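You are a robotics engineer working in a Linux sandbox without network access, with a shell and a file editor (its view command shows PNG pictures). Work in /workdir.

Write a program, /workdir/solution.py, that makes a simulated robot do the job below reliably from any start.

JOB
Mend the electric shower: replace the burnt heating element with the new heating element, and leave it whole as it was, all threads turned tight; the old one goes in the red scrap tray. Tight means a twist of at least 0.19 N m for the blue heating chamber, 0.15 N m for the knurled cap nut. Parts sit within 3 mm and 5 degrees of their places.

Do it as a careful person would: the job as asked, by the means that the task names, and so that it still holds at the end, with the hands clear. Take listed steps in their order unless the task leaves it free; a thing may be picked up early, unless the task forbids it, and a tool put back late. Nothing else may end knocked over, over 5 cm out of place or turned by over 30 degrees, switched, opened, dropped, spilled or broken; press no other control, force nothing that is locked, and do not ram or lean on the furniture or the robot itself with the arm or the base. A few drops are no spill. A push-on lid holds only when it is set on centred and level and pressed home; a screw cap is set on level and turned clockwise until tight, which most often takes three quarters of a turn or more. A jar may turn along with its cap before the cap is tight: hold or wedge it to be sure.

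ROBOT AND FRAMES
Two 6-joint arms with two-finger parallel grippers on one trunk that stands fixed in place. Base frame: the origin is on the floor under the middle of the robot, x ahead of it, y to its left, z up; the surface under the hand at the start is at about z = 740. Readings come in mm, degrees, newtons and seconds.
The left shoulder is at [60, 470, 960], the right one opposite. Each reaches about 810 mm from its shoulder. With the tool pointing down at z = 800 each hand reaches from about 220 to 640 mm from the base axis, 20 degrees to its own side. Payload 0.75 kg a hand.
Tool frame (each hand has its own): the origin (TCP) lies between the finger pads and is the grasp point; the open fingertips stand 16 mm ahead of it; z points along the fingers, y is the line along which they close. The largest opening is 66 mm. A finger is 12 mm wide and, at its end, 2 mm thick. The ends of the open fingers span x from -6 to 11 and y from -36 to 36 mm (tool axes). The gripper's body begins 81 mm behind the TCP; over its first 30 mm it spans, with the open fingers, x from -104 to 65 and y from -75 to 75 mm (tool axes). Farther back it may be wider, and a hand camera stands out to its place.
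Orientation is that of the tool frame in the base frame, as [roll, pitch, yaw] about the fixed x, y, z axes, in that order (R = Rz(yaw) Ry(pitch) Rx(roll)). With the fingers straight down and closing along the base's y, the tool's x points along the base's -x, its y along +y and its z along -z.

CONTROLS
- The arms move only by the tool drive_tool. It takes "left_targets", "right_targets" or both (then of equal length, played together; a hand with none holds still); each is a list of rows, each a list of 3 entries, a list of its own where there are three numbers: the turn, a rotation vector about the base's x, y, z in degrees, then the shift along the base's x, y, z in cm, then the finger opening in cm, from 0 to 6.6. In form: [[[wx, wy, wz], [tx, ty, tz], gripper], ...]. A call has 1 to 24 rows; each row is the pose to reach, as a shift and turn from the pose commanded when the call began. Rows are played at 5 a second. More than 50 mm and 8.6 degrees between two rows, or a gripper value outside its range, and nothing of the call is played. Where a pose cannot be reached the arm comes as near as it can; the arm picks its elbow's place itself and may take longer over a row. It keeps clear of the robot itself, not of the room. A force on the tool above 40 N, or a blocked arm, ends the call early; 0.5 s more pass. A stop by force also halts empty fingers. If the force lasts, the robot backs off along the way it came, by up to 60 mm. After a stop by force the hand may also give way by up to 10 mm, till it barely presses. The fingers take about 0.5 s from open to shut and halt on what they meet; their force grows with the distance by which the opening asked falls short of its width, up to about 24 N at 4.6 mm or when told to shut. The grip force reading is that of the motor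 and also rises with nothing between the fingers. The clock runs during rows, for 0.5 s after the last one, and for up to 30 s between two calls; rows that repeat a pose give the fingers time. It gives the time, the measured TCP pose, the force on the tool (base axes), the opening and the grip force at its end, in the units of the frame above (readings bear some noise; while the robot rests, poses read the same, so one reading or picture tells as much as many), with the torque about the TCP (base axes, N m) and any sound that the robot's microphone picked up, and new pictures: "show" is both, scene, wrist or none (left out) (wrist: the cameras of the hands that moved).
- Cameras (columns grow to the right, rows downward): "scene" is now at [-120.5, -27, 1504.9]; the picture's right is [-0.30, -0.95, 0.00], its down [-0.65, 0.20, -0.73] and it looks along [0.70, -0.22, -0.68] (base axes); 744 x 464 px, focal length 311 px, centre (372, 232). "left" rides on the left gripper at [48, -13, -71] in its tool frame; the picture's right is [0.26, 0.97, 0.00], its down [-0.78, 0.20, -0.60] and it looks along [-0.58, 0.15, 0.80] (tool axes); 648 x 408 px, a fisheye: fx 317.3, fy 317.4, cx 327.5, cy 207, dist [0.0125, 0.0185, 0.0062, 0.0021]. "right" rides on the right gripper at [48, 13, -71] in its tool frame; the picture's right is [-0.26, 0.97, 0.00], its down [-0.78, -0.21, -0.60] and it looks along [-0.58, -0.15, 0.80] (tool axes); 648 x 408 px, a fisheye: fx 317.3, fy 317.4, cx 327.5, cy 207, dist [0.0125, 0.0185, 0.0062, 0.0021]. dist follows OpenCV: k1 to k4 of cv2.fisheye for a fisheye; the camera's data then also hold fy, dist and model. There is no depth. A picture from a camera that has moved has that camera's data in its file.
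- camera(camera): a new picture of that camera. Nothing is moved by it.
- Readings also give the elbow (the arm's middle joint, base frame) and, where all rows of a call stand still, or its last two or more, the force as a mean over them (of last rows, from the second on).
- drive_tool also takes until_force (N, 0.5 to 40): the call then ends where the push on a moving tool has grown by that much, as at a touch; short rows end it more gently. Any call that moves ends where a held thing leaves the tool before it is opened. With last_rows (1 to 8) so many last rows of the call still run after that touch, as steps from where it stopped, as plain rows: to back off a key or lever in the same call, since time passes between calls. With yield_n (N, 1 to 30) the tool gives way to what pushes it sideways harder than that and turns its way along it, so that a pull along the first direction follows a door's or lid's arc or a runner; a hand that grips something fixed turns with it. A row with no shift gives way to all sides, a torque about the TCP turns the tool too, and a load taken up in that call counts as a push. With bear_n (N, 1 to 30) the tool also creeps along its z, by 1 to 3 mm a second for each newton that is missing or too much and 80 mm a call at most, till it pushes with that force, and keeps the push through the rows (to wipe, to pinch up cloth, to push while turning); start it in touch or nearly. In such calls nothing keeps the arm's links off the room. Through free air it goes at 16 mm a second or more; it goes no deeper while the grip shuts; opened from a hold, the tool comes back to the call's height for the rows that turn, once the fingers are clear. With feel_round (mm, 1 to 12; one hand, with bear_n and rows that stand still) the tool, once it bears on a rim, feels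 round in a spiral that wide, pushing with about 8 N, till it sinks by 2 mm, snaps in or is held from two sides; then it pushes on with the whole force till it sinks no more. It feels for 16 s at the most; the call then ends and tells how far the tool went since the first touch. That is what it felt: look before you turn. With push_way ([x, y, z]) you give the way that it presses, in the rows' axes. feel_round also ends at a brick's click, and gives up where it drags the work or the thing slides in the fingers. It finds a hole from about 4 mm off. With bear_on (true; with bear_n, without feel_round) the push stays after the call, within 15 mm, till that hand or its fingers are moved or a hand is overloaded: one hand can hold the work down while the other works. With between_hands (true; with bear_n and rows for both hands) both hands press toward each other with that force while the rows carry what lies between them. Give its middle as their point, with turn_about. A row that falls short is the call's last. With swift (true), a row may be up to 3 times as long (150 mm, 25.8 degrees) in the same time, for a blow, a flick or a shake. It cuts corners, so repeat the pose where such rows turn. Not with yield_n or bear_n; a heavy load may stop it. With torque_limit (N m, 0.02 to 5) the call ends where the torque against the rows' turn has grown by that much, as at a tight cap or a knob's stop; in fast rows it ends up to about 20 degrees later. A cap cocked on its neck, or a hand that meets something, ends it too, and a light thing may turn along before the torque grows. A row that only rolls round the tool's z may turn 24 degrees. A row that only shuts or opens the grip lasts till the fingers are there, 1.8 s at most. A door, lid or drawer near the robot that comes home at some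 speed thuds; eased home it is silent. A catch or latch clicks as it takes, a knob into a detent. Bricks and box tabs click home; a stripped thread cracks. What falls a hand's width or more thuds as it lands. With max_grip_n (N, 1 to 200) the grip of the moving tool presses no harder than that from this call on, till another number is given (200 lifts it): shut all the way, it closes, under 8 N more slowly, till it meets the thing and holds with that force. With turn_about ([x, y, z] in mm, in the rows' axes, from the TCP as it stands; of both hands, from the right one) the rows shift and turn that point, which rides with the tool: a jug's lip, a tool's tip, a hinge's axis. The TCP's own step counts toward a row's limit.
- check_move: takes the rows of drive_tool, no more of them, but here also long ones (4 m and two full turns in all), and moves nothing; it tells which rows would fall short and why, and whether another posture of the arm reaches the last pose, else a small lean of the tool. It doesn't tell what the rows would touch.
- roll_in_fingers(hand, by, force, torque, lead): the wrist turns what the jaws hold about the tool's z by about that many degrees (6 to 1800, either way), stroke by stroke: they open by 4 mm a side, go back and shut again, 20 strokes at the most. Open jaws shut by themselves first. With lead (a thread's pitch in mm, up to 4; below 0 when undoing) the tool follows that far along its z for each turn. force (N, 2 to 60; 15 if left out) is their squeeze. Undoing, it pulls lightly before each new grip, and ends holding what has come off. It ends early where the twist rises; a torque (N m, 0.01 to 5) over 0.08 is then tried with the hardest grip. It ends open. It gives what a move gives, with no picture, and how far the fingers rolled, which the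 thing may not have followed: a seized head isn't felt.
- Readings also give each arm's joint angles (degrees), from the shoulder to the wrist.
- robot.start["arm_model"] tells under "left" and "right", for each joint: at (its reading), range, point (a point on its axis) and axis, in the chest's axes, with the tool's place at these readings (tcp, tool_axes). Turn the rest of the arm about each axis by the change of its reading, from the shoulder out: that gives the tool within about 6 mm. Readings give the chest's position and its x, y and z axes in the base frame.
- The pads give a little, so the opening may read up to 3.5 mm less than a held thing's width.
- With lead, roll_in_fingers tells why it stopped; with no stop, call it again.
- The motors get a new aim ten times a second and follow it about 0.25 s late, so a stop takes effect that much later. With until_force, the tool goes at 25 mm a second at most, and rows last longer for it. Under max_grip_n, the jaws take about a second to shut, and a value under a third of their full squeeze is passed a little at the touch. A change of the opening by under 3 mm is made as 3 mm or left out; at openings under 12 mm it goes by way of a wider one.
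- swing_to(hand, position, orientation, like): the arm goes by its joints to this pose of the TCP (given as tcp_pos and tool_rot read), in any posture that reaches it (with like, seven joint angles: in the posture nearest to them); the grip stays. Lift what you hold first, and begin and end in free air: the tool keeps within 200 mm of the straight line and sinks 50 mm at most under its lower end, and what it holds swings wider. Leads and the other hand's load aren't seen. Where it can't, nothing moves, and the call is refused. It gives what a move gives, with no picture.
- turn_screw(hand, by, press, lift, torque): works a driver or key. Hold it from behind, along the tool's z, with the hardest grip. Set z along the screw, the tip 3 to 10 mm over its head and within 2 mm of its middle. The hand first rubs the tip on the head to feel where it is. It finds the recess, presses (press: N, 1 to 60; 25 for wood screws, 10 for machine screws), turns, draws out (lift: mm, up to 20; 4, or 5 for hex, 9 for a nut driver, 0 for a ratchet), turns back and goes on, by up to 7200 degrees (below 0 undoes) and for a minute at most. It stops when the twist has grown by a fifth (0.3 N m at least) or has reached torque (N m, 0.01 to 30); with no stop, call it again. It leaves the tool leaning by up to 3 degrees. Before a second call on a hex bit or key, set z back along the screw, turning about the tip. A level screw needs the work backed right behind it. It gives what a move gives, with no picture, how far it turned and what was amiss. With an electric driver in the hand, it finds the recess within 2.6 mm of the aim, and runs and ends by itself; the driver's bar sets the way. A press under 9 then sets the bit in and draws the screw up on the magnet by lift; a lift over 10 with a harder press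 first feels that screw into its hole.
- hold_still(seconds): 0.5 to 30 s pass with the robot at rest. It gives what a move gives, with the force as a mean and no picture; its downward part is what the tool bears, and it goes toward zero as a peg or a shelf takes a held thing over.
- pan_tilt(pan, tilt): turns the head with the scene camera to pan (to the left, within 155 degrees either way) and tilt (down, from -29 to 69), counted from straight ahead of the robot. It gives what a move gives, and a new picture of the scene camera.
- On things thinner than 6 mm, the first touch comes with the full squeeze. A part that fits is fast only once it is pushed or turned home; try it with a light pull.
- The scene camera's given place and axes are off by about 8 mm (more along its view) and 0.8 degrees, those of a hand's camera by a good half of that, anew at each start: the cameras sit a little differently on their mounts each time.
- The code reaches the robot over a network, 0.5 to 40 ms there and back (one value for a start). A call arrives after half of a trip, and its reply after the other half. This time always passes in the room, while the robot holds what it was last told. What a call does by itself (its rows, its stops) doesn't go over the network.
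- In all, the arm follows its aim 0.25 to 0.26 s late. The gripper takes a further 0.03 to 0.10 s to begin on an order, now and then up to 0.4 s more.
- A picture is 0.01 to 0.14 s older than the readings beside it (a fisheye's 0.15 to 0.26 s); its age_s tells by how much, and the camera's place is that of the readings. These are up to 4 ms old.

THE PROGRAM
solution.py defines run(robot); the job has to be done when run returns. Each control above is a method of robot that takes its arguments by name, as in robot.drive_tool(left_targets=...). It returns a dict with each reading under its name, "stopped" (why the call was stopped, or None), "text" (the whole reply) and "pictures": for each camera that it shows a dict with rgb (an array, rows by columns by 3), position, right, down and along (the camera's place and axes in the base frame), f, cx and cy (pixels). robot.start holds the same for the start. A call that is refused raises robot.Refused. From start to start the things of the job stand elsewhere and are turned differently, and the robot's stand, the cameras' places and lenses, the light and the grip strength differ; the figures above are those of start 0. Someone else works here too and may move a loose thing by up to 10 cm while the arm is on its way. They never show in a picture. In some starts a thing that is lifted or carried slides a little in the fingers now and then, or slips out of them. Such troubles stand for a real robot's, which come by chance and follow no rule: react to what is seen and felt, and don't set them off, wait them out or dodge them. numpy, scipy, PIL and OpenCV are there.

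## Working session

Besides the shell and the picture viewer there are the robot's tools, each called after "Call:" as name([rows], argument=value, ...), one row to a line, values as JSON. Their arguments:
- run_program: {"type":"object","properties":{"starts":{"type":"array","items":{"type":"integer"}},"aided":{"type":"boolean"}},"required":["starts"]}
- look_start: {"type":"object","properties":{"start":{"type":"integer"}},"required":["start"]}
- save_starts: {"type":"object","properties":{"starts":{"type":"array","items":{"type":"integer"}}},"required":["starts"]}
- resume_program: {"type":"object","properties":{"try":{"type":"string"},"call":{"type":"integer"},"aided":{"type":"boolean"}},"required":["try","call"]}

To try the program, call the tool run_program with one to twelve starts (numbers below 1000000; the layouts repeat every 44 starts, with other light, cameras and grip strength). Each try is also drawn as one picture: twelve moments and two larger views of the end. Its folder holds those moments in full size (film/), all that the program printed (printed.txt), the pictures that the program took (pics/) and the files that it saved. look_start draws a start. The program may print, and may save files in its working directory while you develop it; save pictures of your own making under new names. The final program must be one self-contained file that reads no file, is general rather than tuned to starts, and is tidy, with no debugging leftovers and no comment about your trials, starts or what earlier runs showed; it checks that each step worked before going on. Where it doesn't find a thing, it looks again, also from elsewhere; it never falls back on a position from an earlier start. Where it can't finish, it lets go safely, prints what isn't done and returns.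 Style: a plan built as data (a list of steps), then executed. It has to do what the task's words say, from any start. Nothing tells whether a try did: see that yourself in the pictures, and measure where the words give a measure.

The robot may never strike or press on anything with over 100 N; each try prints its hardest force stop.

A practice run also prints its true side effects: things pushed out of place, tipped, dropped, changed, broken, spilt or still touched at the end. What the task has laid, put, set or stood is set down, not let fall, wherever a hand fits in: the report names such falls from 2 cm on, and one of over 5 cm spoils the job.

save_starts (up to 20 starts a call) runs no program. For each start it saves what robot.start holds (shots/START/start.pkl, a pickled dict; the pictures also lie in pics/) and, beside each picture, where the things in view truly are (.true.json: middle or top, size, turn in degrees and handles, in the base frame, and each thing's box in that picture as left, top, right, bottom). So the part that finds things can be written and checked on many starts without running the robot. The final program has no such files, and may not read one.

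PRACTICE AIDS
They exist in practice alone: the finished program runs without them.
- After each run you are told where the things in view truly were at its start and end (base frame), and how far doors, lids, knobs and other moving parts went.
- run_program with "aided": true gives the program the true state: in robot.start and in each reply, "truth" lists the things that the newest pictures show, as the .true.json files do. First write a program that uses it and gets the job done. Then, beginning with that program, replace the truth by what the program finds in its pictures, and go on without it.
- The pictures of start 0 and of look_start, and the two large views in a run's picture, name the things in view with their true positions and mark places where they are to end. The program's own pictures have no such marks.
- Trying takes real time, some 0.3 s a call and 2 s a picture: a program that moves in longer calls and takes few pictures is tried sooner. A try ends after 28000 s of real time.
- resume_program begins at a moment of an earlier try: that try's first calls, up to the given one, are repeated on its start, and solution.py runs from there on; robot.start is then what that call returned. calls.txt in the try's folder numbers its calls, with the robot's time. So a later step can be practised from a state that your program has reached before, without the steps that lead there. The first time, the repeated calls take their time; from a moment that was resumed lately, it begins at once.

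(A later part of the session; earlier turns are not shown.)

```bash
cd /workdir && cat src/g_hands.py
```

```text
# ---------------------------------------------------------------- finding, taking and setting down

# A way to move a part: by which arm and grips, to stand or lie, in the tray or not, and what a goal costs later on.
Route = namedtuple("Route", "cost arm grips standing to_tray later", defaults=(False, None))
HOVER = 30.0
FLATTEST = -0.45  # upward part of the tool's z


def cheapest(options):
    return min(options, key=lambda option: option[0])


class Hands:
    """Both arms at the bench, with what is known of the things on it."""

    def __init__(self, robot, parts):
        self.robot, self.parts = robot, parts
        self.left, self.right = self.arms = Arm(robot, "left"), Arm(robot, "right")
        self.base, self.socket = Thing("shower", BASE, hollow=HOLLOW), Thing("socket", SOCKET)
        self.tray = Thing("tray", TRAY, hollow=TRAY_HOLLOW)
        self.bench = Bench([self.base, self.socket, self.tray] + parts)
        self.scene_shift = np.zeros(3)

    def seat_of(self, part):
        return frame(rot_z(part.yaw), self.base.pose[:3, 3] + part.seat * UP)

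    def over_shower(self, part, pose):
        return norm((part.middle(pose) - self.base.pose[:3, 3])[:2]) < BASE[-1][0] + part.radius

    def above_shower(self):
        """The height that clears the shower and all that is fitted to it."""
        return BENCH + 10 + max([BASE[-1][3]] + [part.seat + part.length for part in self.parts if part.fitted])

    # ---- planning

    def room(self, arm, joints, opening, but=()):
        """Least spare room round the hand, and least height of the hand over the bench (finger ends aside)."""
        points, needs = arm.body(joints, opening)
        return (self.bench.room(points, but) - needs).min(), (points[24:, 2] - needs[24:]).min() - BENCH

    def rate(self, arm, tool, opening, but=(), back=HOVER * UP):
        """Cost of going to a pose by way of a hover; infinite if either cannot be had."""
        postures = [arm.solve(pose) if pose[2, 2] < FLATTEST else None for pose in (tool, shifted(tool, back))]
        if any(joints is None or strain(joints) == np.inf for joints in postures):
            return np.inf
        room, height = self.room(arm, postures[0], opening, but)
        if min(room + 2, height) >= 0:
            room = min(room, self.room(arm, postures[1], opening, but)[0])
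        if min(room + 2, height) < 0:
            return np.inf
        return strain(postures[0]) + 0.25 * max(0, 12 - room) ** 2 + max(0, 10 - height)

    def rate_grip(self, arm, part, pose, grip):
        tool = pose @ grip.tool
        return grip.cost + 40 * abs(tool[2, 1]) + self.rate(arm, tool, grip.opening, [part], -HOVER * tool[:3, 2])

    def cheapest_grip(self, arm, part, grips):
        """Tells for a goal what taking the part up from there would cost."""
        return lambda pose: min((self.rate_grip(arm, part, pose, grip) for grip in grips), default=np.inf)

    def spots_on_bench(self, part, radius):
        """Free (cost, place) pairs, the cheapest first; a spot costs more the fewer ways it leaves for the wide parts."""
        near = self.base.pose[:3, 3]
        costs, places = self.bench.spots(radius, near, [part])
        ways, last, last_radius = np.ones((len(places), 1), np.float32), np.zeros((1, 3)), 0.0
        for other in self.parts:
            if other.fitted and other.radius > 25 and other is not part:
                theirs = self.bench.spots(other.radius, near, [part])[1]
                theirs = theirs[norm((theirs - self.left.shoulder)[:, :2], axis=1) < 585]
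                ways = ways @ (cdist(last, theirs) > last_radius + other.radius + 15)
                ways *= cdist(places, theirs) > radius + other.radius + 15
                last, last_radius = theirs, other.radius
        costs += 150 / np.sqrt(1 + ways.sum(1))
        return [(costs[i] - costs.min(), places[i]) for i in np.argsort(costs)]

    def spots_for(self, route, part):
        if not route.to_tray:
            return self.spots_on_bench(part, part.radius if route.standing else max(part.radius, part.length / 2) + 5)
        places = [(0.25 * abs(x) + 0.6 * abs(y), (x, y, TRAY_FLOOR)) for x in (0, -15, 15, -30, 30) for y in (0, -13, 13)
                  if route.standing or abs(x) + 2 * abs(y) < 20]
        return [(cost, carry(self.tray.pose, place)) for cost, place in sorted(places)]

    def best_goal(self, route, part, hold, opening):
        """The cheapest (cost, pose) goal of a route for a part that is held so; the cost is infinite without one."""
        arm, axes, best = route.arm, part.attitude(route.standing, hold), (np.inf, None)
        poses = [part.rested(rot_z(yaw) @ axes, np.zeros(3)) for yaw in range(0, 360, 20)]
        for (cost, spot), pose in product(self.spots_for(route, part), poses):
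            pose = shifted(pose, spot)
            tool = pose @ inv(hold)
            if cost + 10 > best[0] or tool[2, 2] > FLATTEST:
                break
            cost += self.rate(arm, tool, opening, [part])
            if cost < best[0] and arm.load:
                cost += abs(arm.solve(tool)[5] - arm.joints[5]) / 25
            if cost < best[0] and route.later:
                cost += route.later(pose)
            best = cheapest([best, (cost, pose)])
        return best

    def choose(self, part, routes):
        """The cheapest route and grip by which a part gets from where it is to a goal, or (None, None)."""
        best = (np.inf, None, None)
        for route in routes:
            tried = set()
            for cost, grip in sorted(((route.cost + self.rate_grip(route.arm, part, part.pose, grip), grip)
                                      for grip in route.grips), key=lambda option: option[0]):
                if cost + 8 >= best[0]:
                    break
                slant = tuple(np.round(grip.hold[:3, :3].T @ part.attitude(route.standing, grip.hold)[2], 1))
                if slant not in tried:
                    tried.add(slant)
                    best = cheapest([best, (cost + self.best_goal(route, part, grip.hold, grip.opening)[0], route, grip)])
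        print("   choose", part.name, round(best[0], 1), best[1] and (best[1].arm.hand, best[1].cost, desc(part.pose @ best[2].tool), best[2].opening))  # DEBUG
        return best[1:]

    def clearance(self, arm, joints):
        """Least room round the hand and its load, the bench included."""
        pose, room = arm.pose_at(joints), self.room(arm, joints, arm.width // 6 * 6 + 6)[0]
        points = carry(pose, hand_points(OPEN)[:8, :3])
        if arm.load:
            points = np.vstack([points, carry(pose @ arm.load.hold, arm.load.bulk)])
            room = min(room, self.bench.room(points[8:]).min())
        return min(room, points[:, 2].min() - BENCH)

    def way_to(self, arm, end):
        """Joint angles that lead up as far as needed, across (if need be near the shoulder), and down to a posture.

        Near an end beside something tall, the room that this end has is enough."""
        ends = [(joints, arm.pose_at(joints)[:3, 3]) for joints in (arm.joints, end)]
        rooms = [(place[:2], self.clearance(arm, arm.upward(joints, place[2] + 100)[-1]) - 2) for joints, place in ends]

        def clear(joints):
            place = arm.pose_at(joints)[:2, 3]
            return self.clearance(arm, joints) > min(margin, *(room + 0.2 * norm(place - at) for at, room in rooms))

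        for margin, tucked in product((17, 8, 2), (False, True)):
            for height in np.arange(min(1090, *(place[2] for _, place in ends)), 1100, 20):
                up, down = arm.upward(arm.joints, height), arm.upward(end, height)[::-1]
                stations = [up[-1]] + [arm.tucked(joints) for joints in (up[-1], down[0]) if tucked] + [down[0]]
                legs = [(start, stop, arm.across(start, stop)) for start, stop in zip(stations, stations[1:])]
                if all(clear(joints) for start, stop, leg in legs for joints in np.linspace(start, stop, 2 * len(leg) + 1)):
                    if margin < 17 or tucked: print("   way", margin, tucked, height)  # DEBUG
                    return up[1:] + [joints for _, _, leg in legs for joints in leg] + down[1:]
        raise Trouble(f"the {arm.hand} arm has no clear way")

    # ---- moving

    def check(self, arm):
        """Raise Trouble if the last move was stopped or the hand has lost its load."""
        stopped, part = arm.stopped, arm.load
        if stopped:
            arm.relax()
        if part and arm.width < 6:
            arm.load = None
            part.lose(arm.pose @ part.hold)
            raise Trouble(f"the {part.name} slipped from the fingers")
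        if stopped:
            raise Trouble(f"the {arm.hand} arm was {stopped}")

    def move(self, arm, goal, **options):
        arm.move(arm.within_reach(goal), **options)
        self.check(arm)

    def travel(self, arm, goal):
        end = arm.solve(goal)
        if end is None:
            raise Trouble(f"the {arm.hand} arm cannot reach {goal[:3, 3].round()}")
        arm.follow(self.way_to(arm, end))
        self.check(arm)
        for limit in (4, 8, 8):
            if norm(gap(arm.pose, goal)[:3]) > limit:
                self.move(arm, goal)
        if norm(gap(arm.pose, goal)[:3]) > 25:
            raise Trouble(f"the {arm.hand} arm is held up on its way")

    def park(self, arm):
        pose = arm.facing(arm.shoulder + [260, 0, 120])
        if norm(gap(arm.pose, pose)[:3]) > 20:
            self.travel(arm, pose)

    def reach_out(self, arm, goal):
        self.park(self.right if arm is self.left else self.left)
        self.travel(arm, arm.within_reach(goal))

    # ---- looking

    def scene(self, reply):
        view = View(reply["pictures"]["scene"])
        view.pose = shifted(view.given, self.scene_shift)
        keep(view)  # DEBUG
        return view

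    def survey(self):
        """With both arms out of the way, find the tray anew and map the bench."""
        for arm in self.arms:
            self.park(arm)
        view = self.scene(self.robot.camera(camera="scene"))
        self.tray.pose = find_tray(view)
        self.bench.read(view)

    def view_of(self, part, place, arms, unlike=None):
        """Picture of a place from a hand with a clear line of sight, not from the side of an earlier one; or None."""
        options = [(np.inf, None, None)]
        for arm, away, lean, roll in product(arms, (95, 135), (0, 15, 30, 45), range(-135, 136, 45)):
            tool = arm.facing(place, roll, lean) @ frame(place=(25, 0, -away))
            eye, cost = (tool @ arm.mount)[:3, 3], self.rate(arm, tool, OPEN, back=0 * UP)
            if cost < np.inf and (unlike is None or unit(eye - place) @ unit(unlike.pose[:3, 3] - place) < 0.88):
                cost += 3 * max(0, 20 - self.bench.room(np.linspace(place, eye, 12)[4:], [part]).min())
                cost += 0.3 * (lean + away) + 15 * (arm is self.right) + norm(gap(arm.pose, tool)[3:]) / 30
                options.append((cost, arm, tool))
        _, arm, tool = cheapest(options)
        if arm is None:
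            return None
        self.reach_out(arm, tool)
        arm.grip(OPEN)
        return arm.look()

    def second_view(self, part, place, view):
        """A view together with one from another side, if that can be had."""
        other = self.view_of(part, place, [view.arm], view)
        return [view] if other is None else [view, other]

    def look_for(self, part, place, reach, on_level=True):
        """Look closely at a place, on a level or not. If the part is there, note its pose and give the picture."""
        middle = place + on_level * (part.half_high + 5) * UP
        view = self.view_of(part, middle, self.arms)
        if view is None:
            return None
        guesses, pose, sure = part.rest_poses(place) * on_level, None, view.arm.calibrated
        if on_level:
            pose = part.sight_at_rest(view, guesses, reach + 18 * (not sure), 1 if sure else 3, SURE)
        if pose is None:
            views = self.second_view(part, middle, view)
            pose = part.sight(views, guesses + part.tumbled_poses(middle), max(reach, 40), [3, 3, 7, 10, 10, 10],
                              SURE - 0.06 * (len(views) - 1))[0]
        loose = [other for other in self.parts if other.pose is not None and not other.fitted]
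        if pose is None or any(norm(other.middle() - part.middle(pose)) < 14 for other in loose):
            return None
        part.pose = pose
        return view

    def looks_for(self, part):
        """Where to look for a part: at patches that the head camera shows, on the shower, and where the bench is hidden."""
        seat, lost = self.seat_of(part), part.last_seen is not None
        near = part.last_seen if lost else seat[:3, 3]
        for count in (1, 3):
            self.survey()
            yield from ((place, 18) for place in self.bench.patches(part, near)[:count])
        if lost and all(other.seat < part.seat for other in self.parts if other.fitted):
            yield part.middle(seat), 50, False
        if lost and not self.over_shower(part, frame(place=near)):
            yield np.r_[near[:2], BENCH], 36
        yield from ((place, 36) for place in self.bench.blind_spots(near)[:6])

    def find(self, part):
        if not any(self.look_for(part, *look) for look in self.looks_for(part)):
            raise Trouble(f"the {part.name} is nowhere to be seen")
        seat = self.seat_of(part)
        off = part.pose[:3, 3] - seat[:3, 3]
        if part.pitch and norm(off[:2]) < 4 and off[2] < part.meets + 3 and part.pose[2, 2] > 0.95:
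            part.pose, part.fitted = raised(seat, max(0, off[2])), True
        self.bench.explain(part.middle(), max(part.radius, part.length / 2) + 16)

    def measure_hold(self, arm):
        """See how the part lies in the fingers now; tells whether it could be seen."""
        part, view = arm.load, arm.look()
        self.check(arm)
        pose = part.sight([view], [arm.pose @ part.hold], 0, [2, 2, 2, 3, 3, 4], SURE)[0]
        if pose is None:
            pads = np.array([2.5, 0, 7])
            slid = [raised(arm.pose @ frame(rot_y(angle), pads - rot_y(angle) @ pads) @ part.hold, -drop)
                    for drop in (0, -3, 3, 6, 9, 12) for angle in range(-24, 25, 6)]
            pose = part.sight([view], slid, 6, [2, 2, 2, 3, 3, 4])[0]
        if pose is not None:
            print("   hold changed by", gap(arm.pose @ part.hold, pose))  # DEBUG
            part.hold = inv(arm.pose) @ pose
        return pose is not None

    def place_tray(self, view):
        """Note where a hand's picture shows the tray; tells whether it did."""
        pose = sight_tray(view, self.tray.pose)
        if pose is not None:
            self.tray.pose = pose
        return pose is not None

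    # ---- taking and setting down

    def shut_on(self, arm, part, width):
        if abs(arm.grip(0) - width) > 5:
            part.lose()
            raise Trouble(f"the fingers missed the {part.name}")

    def come_down(self, arm, goal, *tolerances):
        """Bring the open fingers down round a part; a touch is fine only at the very end."""
        arm.move(goal, step=5, until_force=12)
        if arm.stopped and norm(gap(arm.pose, goal)[:3]) < 4:
            arm.relax()
        else:
            self.check(arm)
            arm.settle(goal, *tolerances)

    def take_hold(self, arm, part):
        """The gripped part goes with the hand from now on."""
        part.hold, part.pose, part.fitted, arm.load = inv(arm.pose) @ part.pose, None, False, part

    def pick_up(self, arm, part, grip):
        """Bring the open fingers round a part, looking at it again on the way; shut them and lift."""
        def tool(back=0.0):
            return arm.within_reach(part.pose @ grip.tool @ frame(place=(0, 0, -back)))

        planned = part.middle()
        self.reach_out(arm, tool(HOVER))
        pose = part.sight_at_rest(arm.look(), [part.swung(yaw) for yaw in (0, -8, 8)[:len(part.yaws)]], 21, 1)
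        if pose is not None:
            part.pose = pose
        elif not part.fitted:
            part.lose()
            raise Trouble(f"the {part.name} is not where it was")
        if norm(part.middle() - planned) > 4:
            joints = arm.solve(raised(part.pose @ grip.tool, -8))
            if joints is None or self.room(arm, arm.solve(tool()), grip.opening, [part])[0] < -2.5:
                raise Trouble(f"the {part.name} needs another grip")
            self.move(arm, tool(HOVER), step=12)
        arm.grip(grip.opening)
        if grip.low:
            self.move(arm, raised(tool(), 10), step=12)
            arm.settle(raised(tool(), 10), 1.5, 3, 2)
            if not arm.lower(tool(), 1, 14) or arm.pose[2, 3] > tool()[2, 3] + 8:
                part.lose()
                raise Trouble(f"the fingers did not get down beside the {part.name}")
            part.pose = raised(part.pose, arm.pose[2, 3] - tool()[2, 3])
            arm.settle(raised(tool(), 2), 1.5, 1.3)
        else:
            self.come_down(arm, tool())
        self.shut_on(arm, part, grip.width)
        st(arm, f"   gripped {arm.pose[:3, 3] - tool()[:3, 3]}")  # DEBUG
        squeezed = arm.pose[:3, 1] * (arm.pose[:3, 1] @ (arm.pose - tool())[:3, 3])
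        part.pose = shifted(part.pose @ grip.tool @ grip.hold, squeezed)
        self.take_hold(arm, part)
        self.lift(arm)

    def lift(self, arm):
        """Lift the load straight up; out of the shower, till it is clear of it."""
        start, pose = arm.pose, arm.pose @ arm.load.hold
        rise = self.above_shower() - carry(pose, arm.load.bulk)[:, 2].min()
        self.move(arm, raised(start, 16), step=4)
        if rise > 18 and self.over_shower(arm.load, pose):
            self.move(arm, raised(start, rise), step=10)

    def let_go(self, arm, part, opening, pose):
        arm.relax()
        arm.grip(opening)
        arm.load, part.pose = None, pose

    def carry_over(self, route, opening):
        """Carry the load over the best goal of a route, or else over any free spot; gives that goal."""
        arm, part = route.arm, route.arm.load
        standing = (arm.pose @ part.hold)[2, 2] > 0.7
        for way in (route, Route(0, arm, (), standing), Route(0, arm, (), not standing)):
            goal = self.best_goal(way, part, part.hold, opening)[1]
            if goal is not None:
                self.reach_out(arm, raised(goal @ inv(part.hold), HOVER))
                return goal
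        raise Trouble(f"there is no room for the {part.name}")

    def set_down(self, route, opening):
        """Carry the load to a goal, lower it till it rests, and let go. One that hangs askew is looked for afterward."""
        arm, part = route.arm, route.arm.load
        goal, tray = self.carry_over(route, opening), self.tray.pose
        seen = not route.to_tray or self.place_tray(arm.look())
        if route.to_tray and norm(gap(tray, self.tray.pose)[:2]) > 3:
            goal = self.carry_over(route, opening)
        planned = goal @ inv(part.hold)
        seen &= self.measure_hold(arm)
        tool = goal @ inv(part.hold)
        sure = seen and norm(gap(planned, tool)[3:]) < 20 and self.rate(arm, tool, opening, [part], 12 * UP) < np.inf
        if sure:
            self.move(arm, raised(tool, 12), step=12)
        else:
            tool = planned
        landed = arm.lower(tool, 1 if sure else HOVER - 4, 16)
        st(arm, f"   set down {tool[:3, 3]} {sure}")  # DEBUG
        if not landed or arm.width < 6:
            self.check(arm)
            self.bench.shun(goal[:3, 3])
            raise Trouble(f"the {part.name} did not come to rest")
        off = arm.pose[:3, 3] - tool[:3, 3]
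        self.let_go(arm, part, opening, shifted(goal, off * [1, 1, 0]))
        if not sure or off[2] > 10:
            part.lose()
        self.move(arm, raised(tool, max(0, off[2]) + HOVER + 5), step=12)

    def transfer(self, part, routes):
        """Move a part by the best of some routes; tells whether there was one."""
        route, grip = self.choose(part, routes)
        if route is not None:
            self.pick_up(route.arm, part, grip)
            self.set_down(route, grip.opening)
        return route is not None

    # ---- after trouble

    def put_away(self, arm):
        if arm.load and arm.width > 6:
            self.lift(arm)
            self.set_down(Route(0, arm, (), (arm.pose @ arm.load.hold)[2, 2] > 0.7), min(arm.width + 20, OPEN))

    def lower_in_place(self, arm):
        if arm.load and arm.width > 6:
            height = carry(arm.pose @ arm.load.hold, arm.load.bulk)[:, 2].min() - BENCH
            arm.lower(raised(arm.pose, -height), height, 12)

    def open_and_rise(self, arm):
        part, arm.load = arm.load, None
        if part:
            part.lose(arm.pose @ part.hold)
        if part or arm.pose[2, 3] < 1000:
            arm.relax()
            arm.grip(min(max(arm.width + 12, arm.opening), OPEN))
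            arm.follow(arm.upward(arm.joints, arm.pose[2, 3] + HOVER))

    def recover(self):
        """Set down what a hand still holds, at worst where it is; open the hands and lift them clear."""
        for arm, remedy in product(self.arms, (self.put_away, self.put_away, self.lower_in_place, self.open_and_rise)):
            try:
                remedy(arm)
            except (Trouble, self.robot.Refused) as trouble:
                print(f"trouble (letting go): {trouble}")
```

```bash
cd /workdir && cat src/h_job.py src/dbg.py
```

```text
# ---------------------------------------------------------------- the job

STROKE_END = 160.0
# Height over the plate's holes, roll, outward lean and sideways lean of the tool.
PLATE_VIEWS = ((95, 0, 0, 0), (80, -75, 0, 0), (80, 0, 0, 18), (80, 0, 15, 0), (80, 0, 0, -18), (80, 75, 0, 0),
               (70, 0, 0, 0), (120, 0, 25, 0), (120, 50, 0, 0), (120, -50, 0, 0))


class Job(Hands):
    """The steps of the repair. Each starts from whatever state the parts are in, so it can be repeated."""

    def __init__(self, robot):
        self.nut = Nut("cap nut", NUT, tone=(-0.1, 0, 0.05))
        self.plate = Plate("spray plate", PLATE, tone=(0.3, 0.45, 0.55))
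        self.chamber = Chamber("heating chamber", CHAMBER, tone=(-0.3, 0.15, 0.45))
        self.burnt = Element("burnt element", ELEMENT, tone=(-0.5, -0.45, -0.4))
        self.new = Element("new element", ELEMENT, tone=(0.25, 0.35, 0.35))
        super().__init__(robot, [self.burnt, self.new, self.chamber, self.plate, self.nut])

    # ---- getting to know the bench

    def place_shower(self, pose):
        self.base.pose = self.socket.pose = pose
        for part in (self.burnt, self.chamber, self.plate, self.nut):
            part.pose, part.fitted = self.seat_of(part), True

    def find_the_shower(self):
        self.clear_hands()
        for pan, tilt in ((8, 54), (30, 56), (-15, 50)):
            view = self.scene(self.robot.pan_tilt(pan=pan, tilt=tilt))
            pose = find_shower(view)
            if pose is not None:
                self.place_shower(pose)
                self.tray.pose = find_tray(view)
                self.bench.read(view)
                return
        raise Trouble("the shower is not in sight")

    def plate_view(self, arm, holes, height, roll, lean, side):
        """Tool pose for a look at the plate; from afar it leans more, rolled round so that its camera looks down."""
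        for extra in (0, 15, 30, 42):
            rolled = np.copysign(150 - 0.6 * abs(roll), roll + side) if extra > 15 else roll
            tool = arm.facing(holes[:3, 3] + height * UP, rolled, lean + extra)
            tool[:3, :3] = turn(side * level(heading(tool[:3, 3] - arm.shoulder))) @ tool[:3, :3]
            if norm(gap(tool, arm.within_reach(tool, 8))[:2]) < 95:
                break
        return arm.within_reach(tool, 8)

    def calibrate_on_plate(self, arm):
        """Look at the plate from several sides and fit the errors of an arm to that; gives the plate's pose or None."""
        plate, sightings = self.plate, []
        holes = plate.pose @ plate.holes
        for attitude in PLATE_VIEWS:
            tool = self.plate_view(arm, holes, *attitude)
            if len(sightings) < 7 and self.rate(arm, tool, OPEN, back=0 * UP) < np.inf:
                self.reach_out(arm, tool)
                view = arm.look()
                pose = plate.sight([view], [holes @ inv(plate.holes)], 24 if sightings else 36, None)[0]
                if pose is not None:
                    sightings.append((view, inv(view.pose) @ pose @ plate.holes))
                if pose is not None and len(sightings) == 1:
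                    holes = frame(rot_z(heading(pose[:, 0])), np.r_[(pose @ plate.holes)[:2, 3], holes[2, 3]])
        return calibrate(arm, sightings, holes) @ inv(plate.holes) if len(sightings) >= 4 else None

    def measure_the_shower(self):
        """The plate's holes place the shower exactly and calibrate the left arm."""
        pose = self.calibrate_on_plate(self.left)
        if pose is None:
            raise Trouble("the spray plate cannot be made out")
        self.plate.yaw, shift = heading(pose[:, 0]), (pose[:3, 3] - self.base.pose[:3, 3]) * [1, 1, 0]
        print("shower at", desc(pose), "shift", shift)  # DEBUG
        self.scene_shift += shift
        self.place_shower(shifted(self.base.pose, shift))
        self.survey()

    def match_the_right_arm(self):
        """Where the right hand can see the plate too, calibrate it so that it agrees with the left."""
        pose = self.calibrate_on_plate(self.right)
        if pose is not None:
            self.right.stand = self.plate.pose @ inv(pose)
            print("right stand", desc(self.right.stand), gap(pose, self.plate.pose))  # DEBUG

    # ---- taking apart

    def set_aside(self, part, may_wait=False):
        """Get a part, from the shower or wherever it is, to stand where the left hand can take it from above."""
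        left, right = self.arms
        from_above = self.cheapest_grip(left, part, part.grips()[::2])
        for _ in range(7):
            if part.pose is None:
                self.find(part)
            if part.fitted and part.pitch:
                self.unscrew(part)
                self.set_down(Route(0, left, (), True, later=from_above), part.opening)
                continue
            if part.pose[2, 2] > 0.99 and not self.over_shower(part, part.pose) and from_above(part.pose) < np.inf:
                return
            raising, flat = part.raising_grips(), part.flat_grips()
            to_raise, to_shift = (self.cheapest_grip(left, part, grips)
                                  for grips in (raising, sorted(flat, key=lambda grip: grip.cost)[:2]))
            routes = [Route(0, left, raising, True, later=from_above),
                      Route(25, left, flat, False, later=to_raise),
                      Route(30, right, [] if part.lying else raising, True, later=from_above),
                      Route(45, right, flat, False, later=lambda pose: min(to_raise(pose), 25 + to_shift(pose)))]
            if not self.transfer(part, routes):
                if may_wait:
                    return
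                if not part.fitted:
                    part.pose = None
                raise Trouble(f"no hand can get at the {part.name}")
        raise Trouble(f"the {part.name} will not stand")

    def regrip(self, part, angle):
        """Open, wind the wrist to an angle, and take the part on its thread again."""
        arm = self.left
        tool = arm.wound(carry(part.pose, [0, 0, part.grip]), angle)
        arm.grip(part.opening)
        if norm(gap(arm.pose, tool)[:3]) > 12:
            self.reach_out(arm, raised(tool, HOVER))
            arm.settle(arm.within_reach(raised(tool, HOVER)), 1.5, 4)
            self.come_down(arm, tool, 1.8, 2.2)
        else:
            arm.roll(angle)
            self.check(arm)
            arm.settle(tool, 1.8, 2.2)
        self.shut_on(arm, part, part.width)

    def comes_off(self, part):
        """A light pull on the part that the left hand grips on its thread."""
        arm = self.left
        start = arm.pose
        pull = np.clip(norm((start[:3, 3] - arm.shoulder)[:2]) / 45, 6.5, 11)
        arm.follow(arm.line(raised(start, pull), 4), free=False)
        rise = arm.pose[2, 3] - start[2, 3]
        st(arm, f"   pulled {rise:.1f}")  # DEBUG
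        if arm.width < 6:
            arm.load = None
            part.lose(self.seat_of(part))
            raise Trouble(f"the {part.name} slipped from the fingers")
        if not arm.stopped and rise > 3.5 and rise + arm.force[2] > -2:
            return True
        arm.relax()
        return False

    def unscrew(self, part):
        """Turn a part off its thread and lift it clear."""
        arm, rise = self.left, part.pitch * 2 * STROKE_END / 360
        for _ in range(part.turns + 5):
            self.regrip(part, -STROKE_END)
            hold = inv(arm.pose) @ part.pose
            arm.roll(STROKE_END, sink=-rise)
            self.check(arm)
            to_go = self.seat_of(part)[2, 3] + part.pitch * part.turns - part.pose[2, 3] - rise
            part.pose = raised(part.pose, rise + min(0, to_go))
            if to_go < part.pitch and self.comes_off(part):
                part.pose = arm.pose @ hold
                self.take_hold(arm, part)
                self.lift(arm)
                return
        raise Trouble(f"the {part.name} does not come off")

    def note_the_socket(self):
        """The burnt element shows how the pins stand."""
        arm, part, yaws = self.left, self.burnt, []
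        for roll in (0, 80, -80):
            self.reach_out(arm, arm.facing(part.pose[:3, 3] + 85 * UP, roll))
            pose = part.sight_at_rest(arm.look(), [part.swung(yaw) for yaw in range(0, 180, 6)], 1.5, 0.3)
            yaws += [] if pose is None else [heading(pose[:, 0])]
            for yaw in yaws[:-1]:
                if abs(wrap(yaws[-1] - yaw, 180)) < 6:
                    part.yaw = self.new.yaw = yaw + wrap(yaws[-1] - yaw, 180) / 2
                    part.pose = self.seat_of(part)
                    return
        raise Trouble("the burnt element cannot be made out")

    def in_tray(self, part):
        return self.tray.pose is not None and distance_to(TRAY_HOLLOW, carry(inv(self.tray.pose), part.middle())) < -3

    def scrap(self, part):
        """Put a part in the tray, and see that it lies there."""
        left, right = self.arms
        for _ in range(5):
            if part.pose is None:
                self.find(part)
            if self.in_tray(part):
                part.lose()
                view = self.look_for(part, np.r_[part.last_seen[:2], BENCH + TRAY_FLOOR], 18)
                if view is None:
                    raise Trouble(f"the {part.name} is not where it was put")
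                if not self.place_tray(view):
                    self.survey()
                if self.in_tray(part):
                    return
            if self.tray.pose is None:
                self.survey()
            if self.tray.pose is None:
                raise Trouble("the tray is not in sight")
            grips, standing = (part.flat_grips(), False) if part.lying else (part.grips((0, 15, 30, 45, 55)), True)
            routes = [Route(0, left, grips, standing, True),
                      Route(60, right, [] if part.fitted else grips, standing, True),
                      Route(120, left, grips, standing, later=self.cheapest_grip(right, part, grips[:48:5]))]
            if not self.transfer(part, routes):
                raise Trouble(f"no hand gets the {part.name} to the tray")
        raise Trouble(f"the {part.name} does not stay in the tray")

    # ---- putting together

    def aligned(self, part, seat, hold):
        """Tool pose that has a part, held so, on a seat; for a thread, upright and wound back."""
        if not part.pitch:
            return seat @ inv(hold)
        tool = self.left.wound(seat[:3, 3], STROKE_END)
        return shifted(tool, seat[:3, 3] - (tool @ hold)[:3, 3])

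    def fetch(self, part):
        """Take up a part and bring it over its seat; gives the seat, turned as suits the hand."""
        arm, options = self.left, [(np.inf, None, None)]
        self.set_aside(part)
        for grip, yaw in product(part.grips(), (0, 180) if part is self.new else (0,)):
            seat = self.seat_of(part) @ frame(rot_z(yaw))
            tool = self.aligned(part, seat, grip.hold)
            cost = self.rate_grip(arm, part, part.pose, grip) + self.rate(arm, tool, grip.opening, [part], 0 * UP)
            if cost < np.inf:
                options.append((cost + abs(arm.solve(tool)[5] - arm.solve(part.pose @ grip.tool)[5]) / 25, grip, seat))
        _, grip, seat = cheapest(options)
        if grip is None:
            raise Trouble(f"the {part.name} cannot be brought to the shower")
        self.pick_up(arm, part, grip)
        self.reach_out(arm, raised(self.aligned(part, seat, part.hold), self.above_shower() - seat[2, 3]))
        return seat

    def set_on(self, part):
        """Fetch a part and lower it onto its seat, or the start of its thread; the hand keeps hold of it."""
        arm, seat, threaded = self.left, self.fetch(part), part.pitch * part.turns

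        def is_on():
            return (arm.pose @ part.hold)[2, 3] < seat[2, 3] + threaded + 3.5 and arm.width > 6

        for _ in range(3):
            if not self.measure_hold(arm) or part.pitch and slope(part.hold) > 4:
                raise Trouble(f"the {part.name} lies askew in the fingers")
            tool = self.aligned(part, seat, part.hold)
            arm.settle(arm.within_reach(raised(tool, arm.pose[2, 3] - tool[2, 3])), 1.5, 4, 3)
            self.move(arm, raised(tool, part.meets + 9), step=5, until_force=10)
            arm.settle(raised(tool, part.meets + 3.5), 0.6, 2.2)
            st(arm, f"   over {tool[:3, 3]}")  # DEBUG
            arm.lower(raised(tool, threaded), part.meets - threaded, 6)
            st(arm, f"   on {tool[2, 3] + threaded:.1f}")  # DEBUG
            if not is_on():
                self.measure_hold(arm)
            if not is_on():
                arm.play([arm.command] * 3, bear_n=8, feel_round=3)
                st(arm, f"   felt")  # DEBUG
            if is_on():
                return
            self.move(arm, raised(tool, part.meets + 16), step=6)
        raise Trouble(f"the {part.name} does not go on")

    def leave(self, part):
        """Let go of a part that is home and rise clear; if it does not sit right, take it off again."""
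        arm, seat = self.left, self.seat_of(part)
        self.let_go(arm, part, part.opening, seat)
        part.fitted = True
        self.move(arm, arm.wound(seat[:3, 3] + (part.grip + HOVER + 5) * UP, arm.joints[5]), step=12)

        def sits_right():
            return pose is not None and np.abs(pose[:3, 3] - seat[:3, 3]).max() < 2.5 and slope(pose) < 3.5

        view = arm.look()
        pose = part.sight([view], [seat], 0, [2, 2, 3, 2, 2, 4])[0]
        print("   seated?", None if pose is None else gap(seat, pose))  # DEBUG
        if not sits_right():
            views = self.second_view(part, part.middle(), view)
            pose = part.sight(views, [seat, raised(seat, 5)], 6, [2, 2, 3, 4, 4, 4])[0]
            print("   seated??", None if pose is None else gap(seat, pose))  # DEBUG
        if pose is not None and not sits_right():
            part.pose = pose
            self.set_aside(part)
            raise Trouble(f"the {part.name} did not sit right")

    def plug_in(self, part):
        arm = self.left
        arm.snapped = False
        self.set_on(part)
        arm.bear(24)
        if not arm.snapped:
            arm.bear(32)
        st(arm, f"   pressed {arm.snapped}")  # DEBUG
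        self.leave(part)

    def lay_on(self, part):
        self.set_on(part)
        self.leave(part)

    def tighten(self, part):
        """Turn on in small steps till the twist is there; tells whether it came before the wrist's end."""
        arm = self.left
        for _ in range(20):
            if arm.joints[5] < 3 - STROKE_END:
                break
            arm.roll(arm.command[5] - 2.5)
            st(arm, f"   tighten {arm.joints[5]:.1f}")  # DEBUG
            if arm.torque[2] > part.tight:
                return True
        return False

    def screw_on(self, part):
        """Screw a part on, briskly while its thread is known to have turns to go, and tighten it."""
        arm, seat = self.left, self.seat_of(part)
        if part.pose is None:
            self.find(part)
        if part.fitted:
            height, brisk = part.pose[2, 3] - seat[2, 3], 0
            self.regrip(part, STROKE_END)
            self.take_hold(arm, part)
        else:
            height, brisk = part.pitch * part.turns, part.turns * 360 - 50
            self.set_on(part)
        arm.bear(5)
        for stroke in range(part.turns + 6):
            if stroke:
                self.regrip(part, STROKE_END)
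            start = arm.joints[5]
            for end, step in ((np.clip(start - brisk, -STROKE_END, start), 22), (-STROKE_END, 8), (-STROKE_END, 8)):
                if arm.joints[5] - end > 5 and not (arm.stopped and arm.joints[5] < start - 1):
                    arm.roll(end, step, part.pitch * (arm.joints[5] - end) / 360, torque_limit=0.15)
            st(arm, f"   stroke to {arm.joints[5]:.1f}")  # DEBUG
            tight = bool(arm.stopped) and self.tighten(part)
            if tight:
                print("   turns left", (brisk + 50 - start + arm.joints[5]) / 360)  # DEBUG
                self.leave(part)
                return
            height, brisk = height - part.pitch * (start - arm.joints[5]) / 360, brisk - (start - arm.joints[5])
            if not stroke and self.comes_off(part):
                raise Trouble(f"the {part.name} did not catch its thread")
            arm.load, part.pose, part.fitted = None, raised(seat, max(0, height)), True
        self.set_aside(part)
        raise Trouble(f"the {part.name} does not come tight")

    def clear_hands(self):
        for arm in self.arms:
            self.park(arm)


def attempt(job, title, step, details):
    """Try a step a few times, with the hands freed after each failure; tells whether it worked."""
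    for _ in range(8):
        try:
            step(*details)
            return True
        except (Trouble, job.robot.Refused) as trouble:
            print(f"trouble ({title}): {trouble}")
            job.recover()
    return False


def run(robot):
    robot = Proxy(robot)  # DEBUG
    job = Job(robot)
    plan = [
        ("find the shower", job.find_the_shower, ()),
        ("measure the shower", job.measure_the_shower, ()),
        ("match the right arm to the left", job.match_the_right_arm, ()),
        ("stand the new element ready", job.set_aside, (job.new, True)),
        ("take off the cap nut", job.set_aside, (job.nut,)),
        ("take off the spray plate", job.set_aside, (job.plate,)),
        ("take off the heating chamber", job.set_aside, (job.chamber,)),
        ("see how the burnt element sits", job.note_the_socket, ()),
        ("put the burnt element in the scrap tray", job.scrap, (job.burnt,)),
        ("plug in the new element", job.plug_in, (job.new,)),
        ("screw on the heating chamber", job.screw_on, (job.chamber,)),
        ("set on the spray plate", job.lay_on, (job.plate,)),
        ("screw on the cap nut", job.screw_on, (job.nut,)),
        ("take the hands clear", job.clear_hands, ()),
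    ]
    first = resume(job, robot)  # DEBUG
    for number, (title, step, details) in enumerate(plan):
        if number < first: continue  # DEBUG
        if checkpoint(job, robot, number, title): return  # DEBUG
        if not attempt(job, title, step, details):
            print("not done:", "; ".join(title for title, _, _ in plan[number:]))
            attempt(job, *plan[-1])
            return
        print("done:", title)
    print(SPENT)  # DEBUG
import pickle, time, os
SPENT = {}
import builtins
def print(*a, file=None, **k):
    if file is not None: return builtins.print(*a, file=file, **k)
    s = ' '.join(str(x) for x in a)
    if OFFLINE or s.startswith(('trouble', 'not done')): builtins.print(s[:230 if OFFLINE else 110])
    if not OFFLINE: builtins.print(s, file=open('log.txt', 'a'))
OFFLINE = False
np.set_printoptions(precision=2, suppress=True, linewidth=220)
KEPT = [0]
TAG = ['']
RESUME = None
def keep(view, arm=None):
    KEPT[0] += 1
    d = dict(view.__dict__); d.pop('arm', None)
    if arm is not None:
        d.update(hand=arm.hand, offsets=arm.offsets, mount=arm.mount, given_mount=arm.given_mount, truth=arm.reply.get('truth'), t=arm.reply['t'], hold=None if arm.load is None else arm.load.hold)
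    print(f'   [v{KEPT[0]:03d}]')
    pickle.dump(d, open(f'v{KEPT[0]:03d}_{TAG[0]}.pkl', 'wb'))
def desc(T): return '-' if T is None else f"p{T[:3,3]} z{T[:3,2]} yaw{heading(T[:,0]):.1f}"
def st(a, tag=''):
    r = a.reply; P = a.pose
    print(f"{tag} t={r['t']} {a.hand} p{P[:3,3]} tilt{P[:2,2]*57.3} F{a.force} T{a.torque} w{a.width}", (r['stopped'] or '')[:60])
    tru(r)
def extra(r):
    skip = ('t:', 'left_', 'right_', 'chest', 'head pan', 'left joints', 'right joints', 'stops so far')
    return ' | '.join(l for l in r['text'].split('\n') if not l.startswith(skip))
LAST = {}
def tru(r):
    for t in r.get('truth') or []:
        if any(n in t['name'] for n in ('nut', 'plate', 'chamber', 'element', 'tray')):
            s = f"{t.get('centre')} yaw {t.get('yaw')} tilt {t.get('tilt')}"
            if LAST.get(t['name']) != s: LAST[t['name']] = s; print('      T', t['name'], s)
def trace(a, n, options):
    r = a.reply; P = a.pose; e = extra(r)
    with open('trace.txt', 'a') as f:
        print(f"#{a.robot.n} t={r['t']} {a.hand[0]} n{n} {options or ''} p{P[:3,3]} z{P[:3,2]} j{np.round(a.joints,1)} lag{a.joints-a.command} F{a.force} T{a.torque} w{a.width} {e}", file=f)
    if e and 'as much as was asked' not in e and 'amount asked' not in e or 'ound' in e.replace('round',''): print('   NOTE', r['t'], e[:250])
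class Proxy:
    """Counts calls so that a try can be resumed."""
    def __init__(s, robot): s.robot, s.n, s.start, s.Refused = robot, 0, robot.start, robot.Refused
    def __getattr__(s, name):
        f = getattr(s.robot, name)
        def g(**k):
            t0 = time.time(); r = f(**k); s.n += 1; s.t = r.get('t')
            e = SPENT.setdefault(name, [0, 0.0]); e[0] += 1; e[1] += round(time.time() - t0, 2)
            return r
        return g
def dump_state(job):
    plain = lambda o, skip: {k: v for k, v in o.__dict__.items() if k not in skip}
    return dict(arms={a.hand: plain(a, ('robot', 'load', 'reply')) for a in job.arms},
                things={t.name: {k: v for k, v in t.__dict__.items() if k in ('pose', 'fitted', 'hold', 'last_seen', 'yaw')} for t in job.bench.things},
                bench=plain(job.bench, ('things', 'tones', 'view', 'first_view')), shift=job.scene_shift,
                views=[v and plain(v, ('tones',)) for v in (job.bench.first_view, job.bench.view)])
def put_state(job, d):
    for a in job.arms: a.__dict__.update(d['arms'][a.hand])
    for t in job.bench.things: t.__dict__.update(d['things'][t.name])
    job.bench.__dict__.update(d['bench']); job.scene_shift = d['shift']
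    def mk(x):
        if x is None: return None
        v = View.__new__(View); v.__dict__.update(x); return v
    job.bench.first_view, job.bench.view = map(mk, d['views'])
def checkpoint(job, robot, number, title):
    TAG[0] = f's{number:02d}'
    pickle.dump(dict(dump_state(job), n=robot.n, kept=KEPT[0], number=number), open(f'state_{number:02d}.pkl', 'wb'))
    print(f'=== {number} {title}: call {robot.n} t={robot.__dict__.get("t")} cpu={time.process_time():.0f}')
    return number >= STOP
STOP = 99
def resume(job, robot):
    if RESUME is None: return 0
    d = pickle.load(open(RESUME, 'rb')); put_state(job, d); robot.n = d['n']; KEPT[0] = d['kept']
    return d['number']
```

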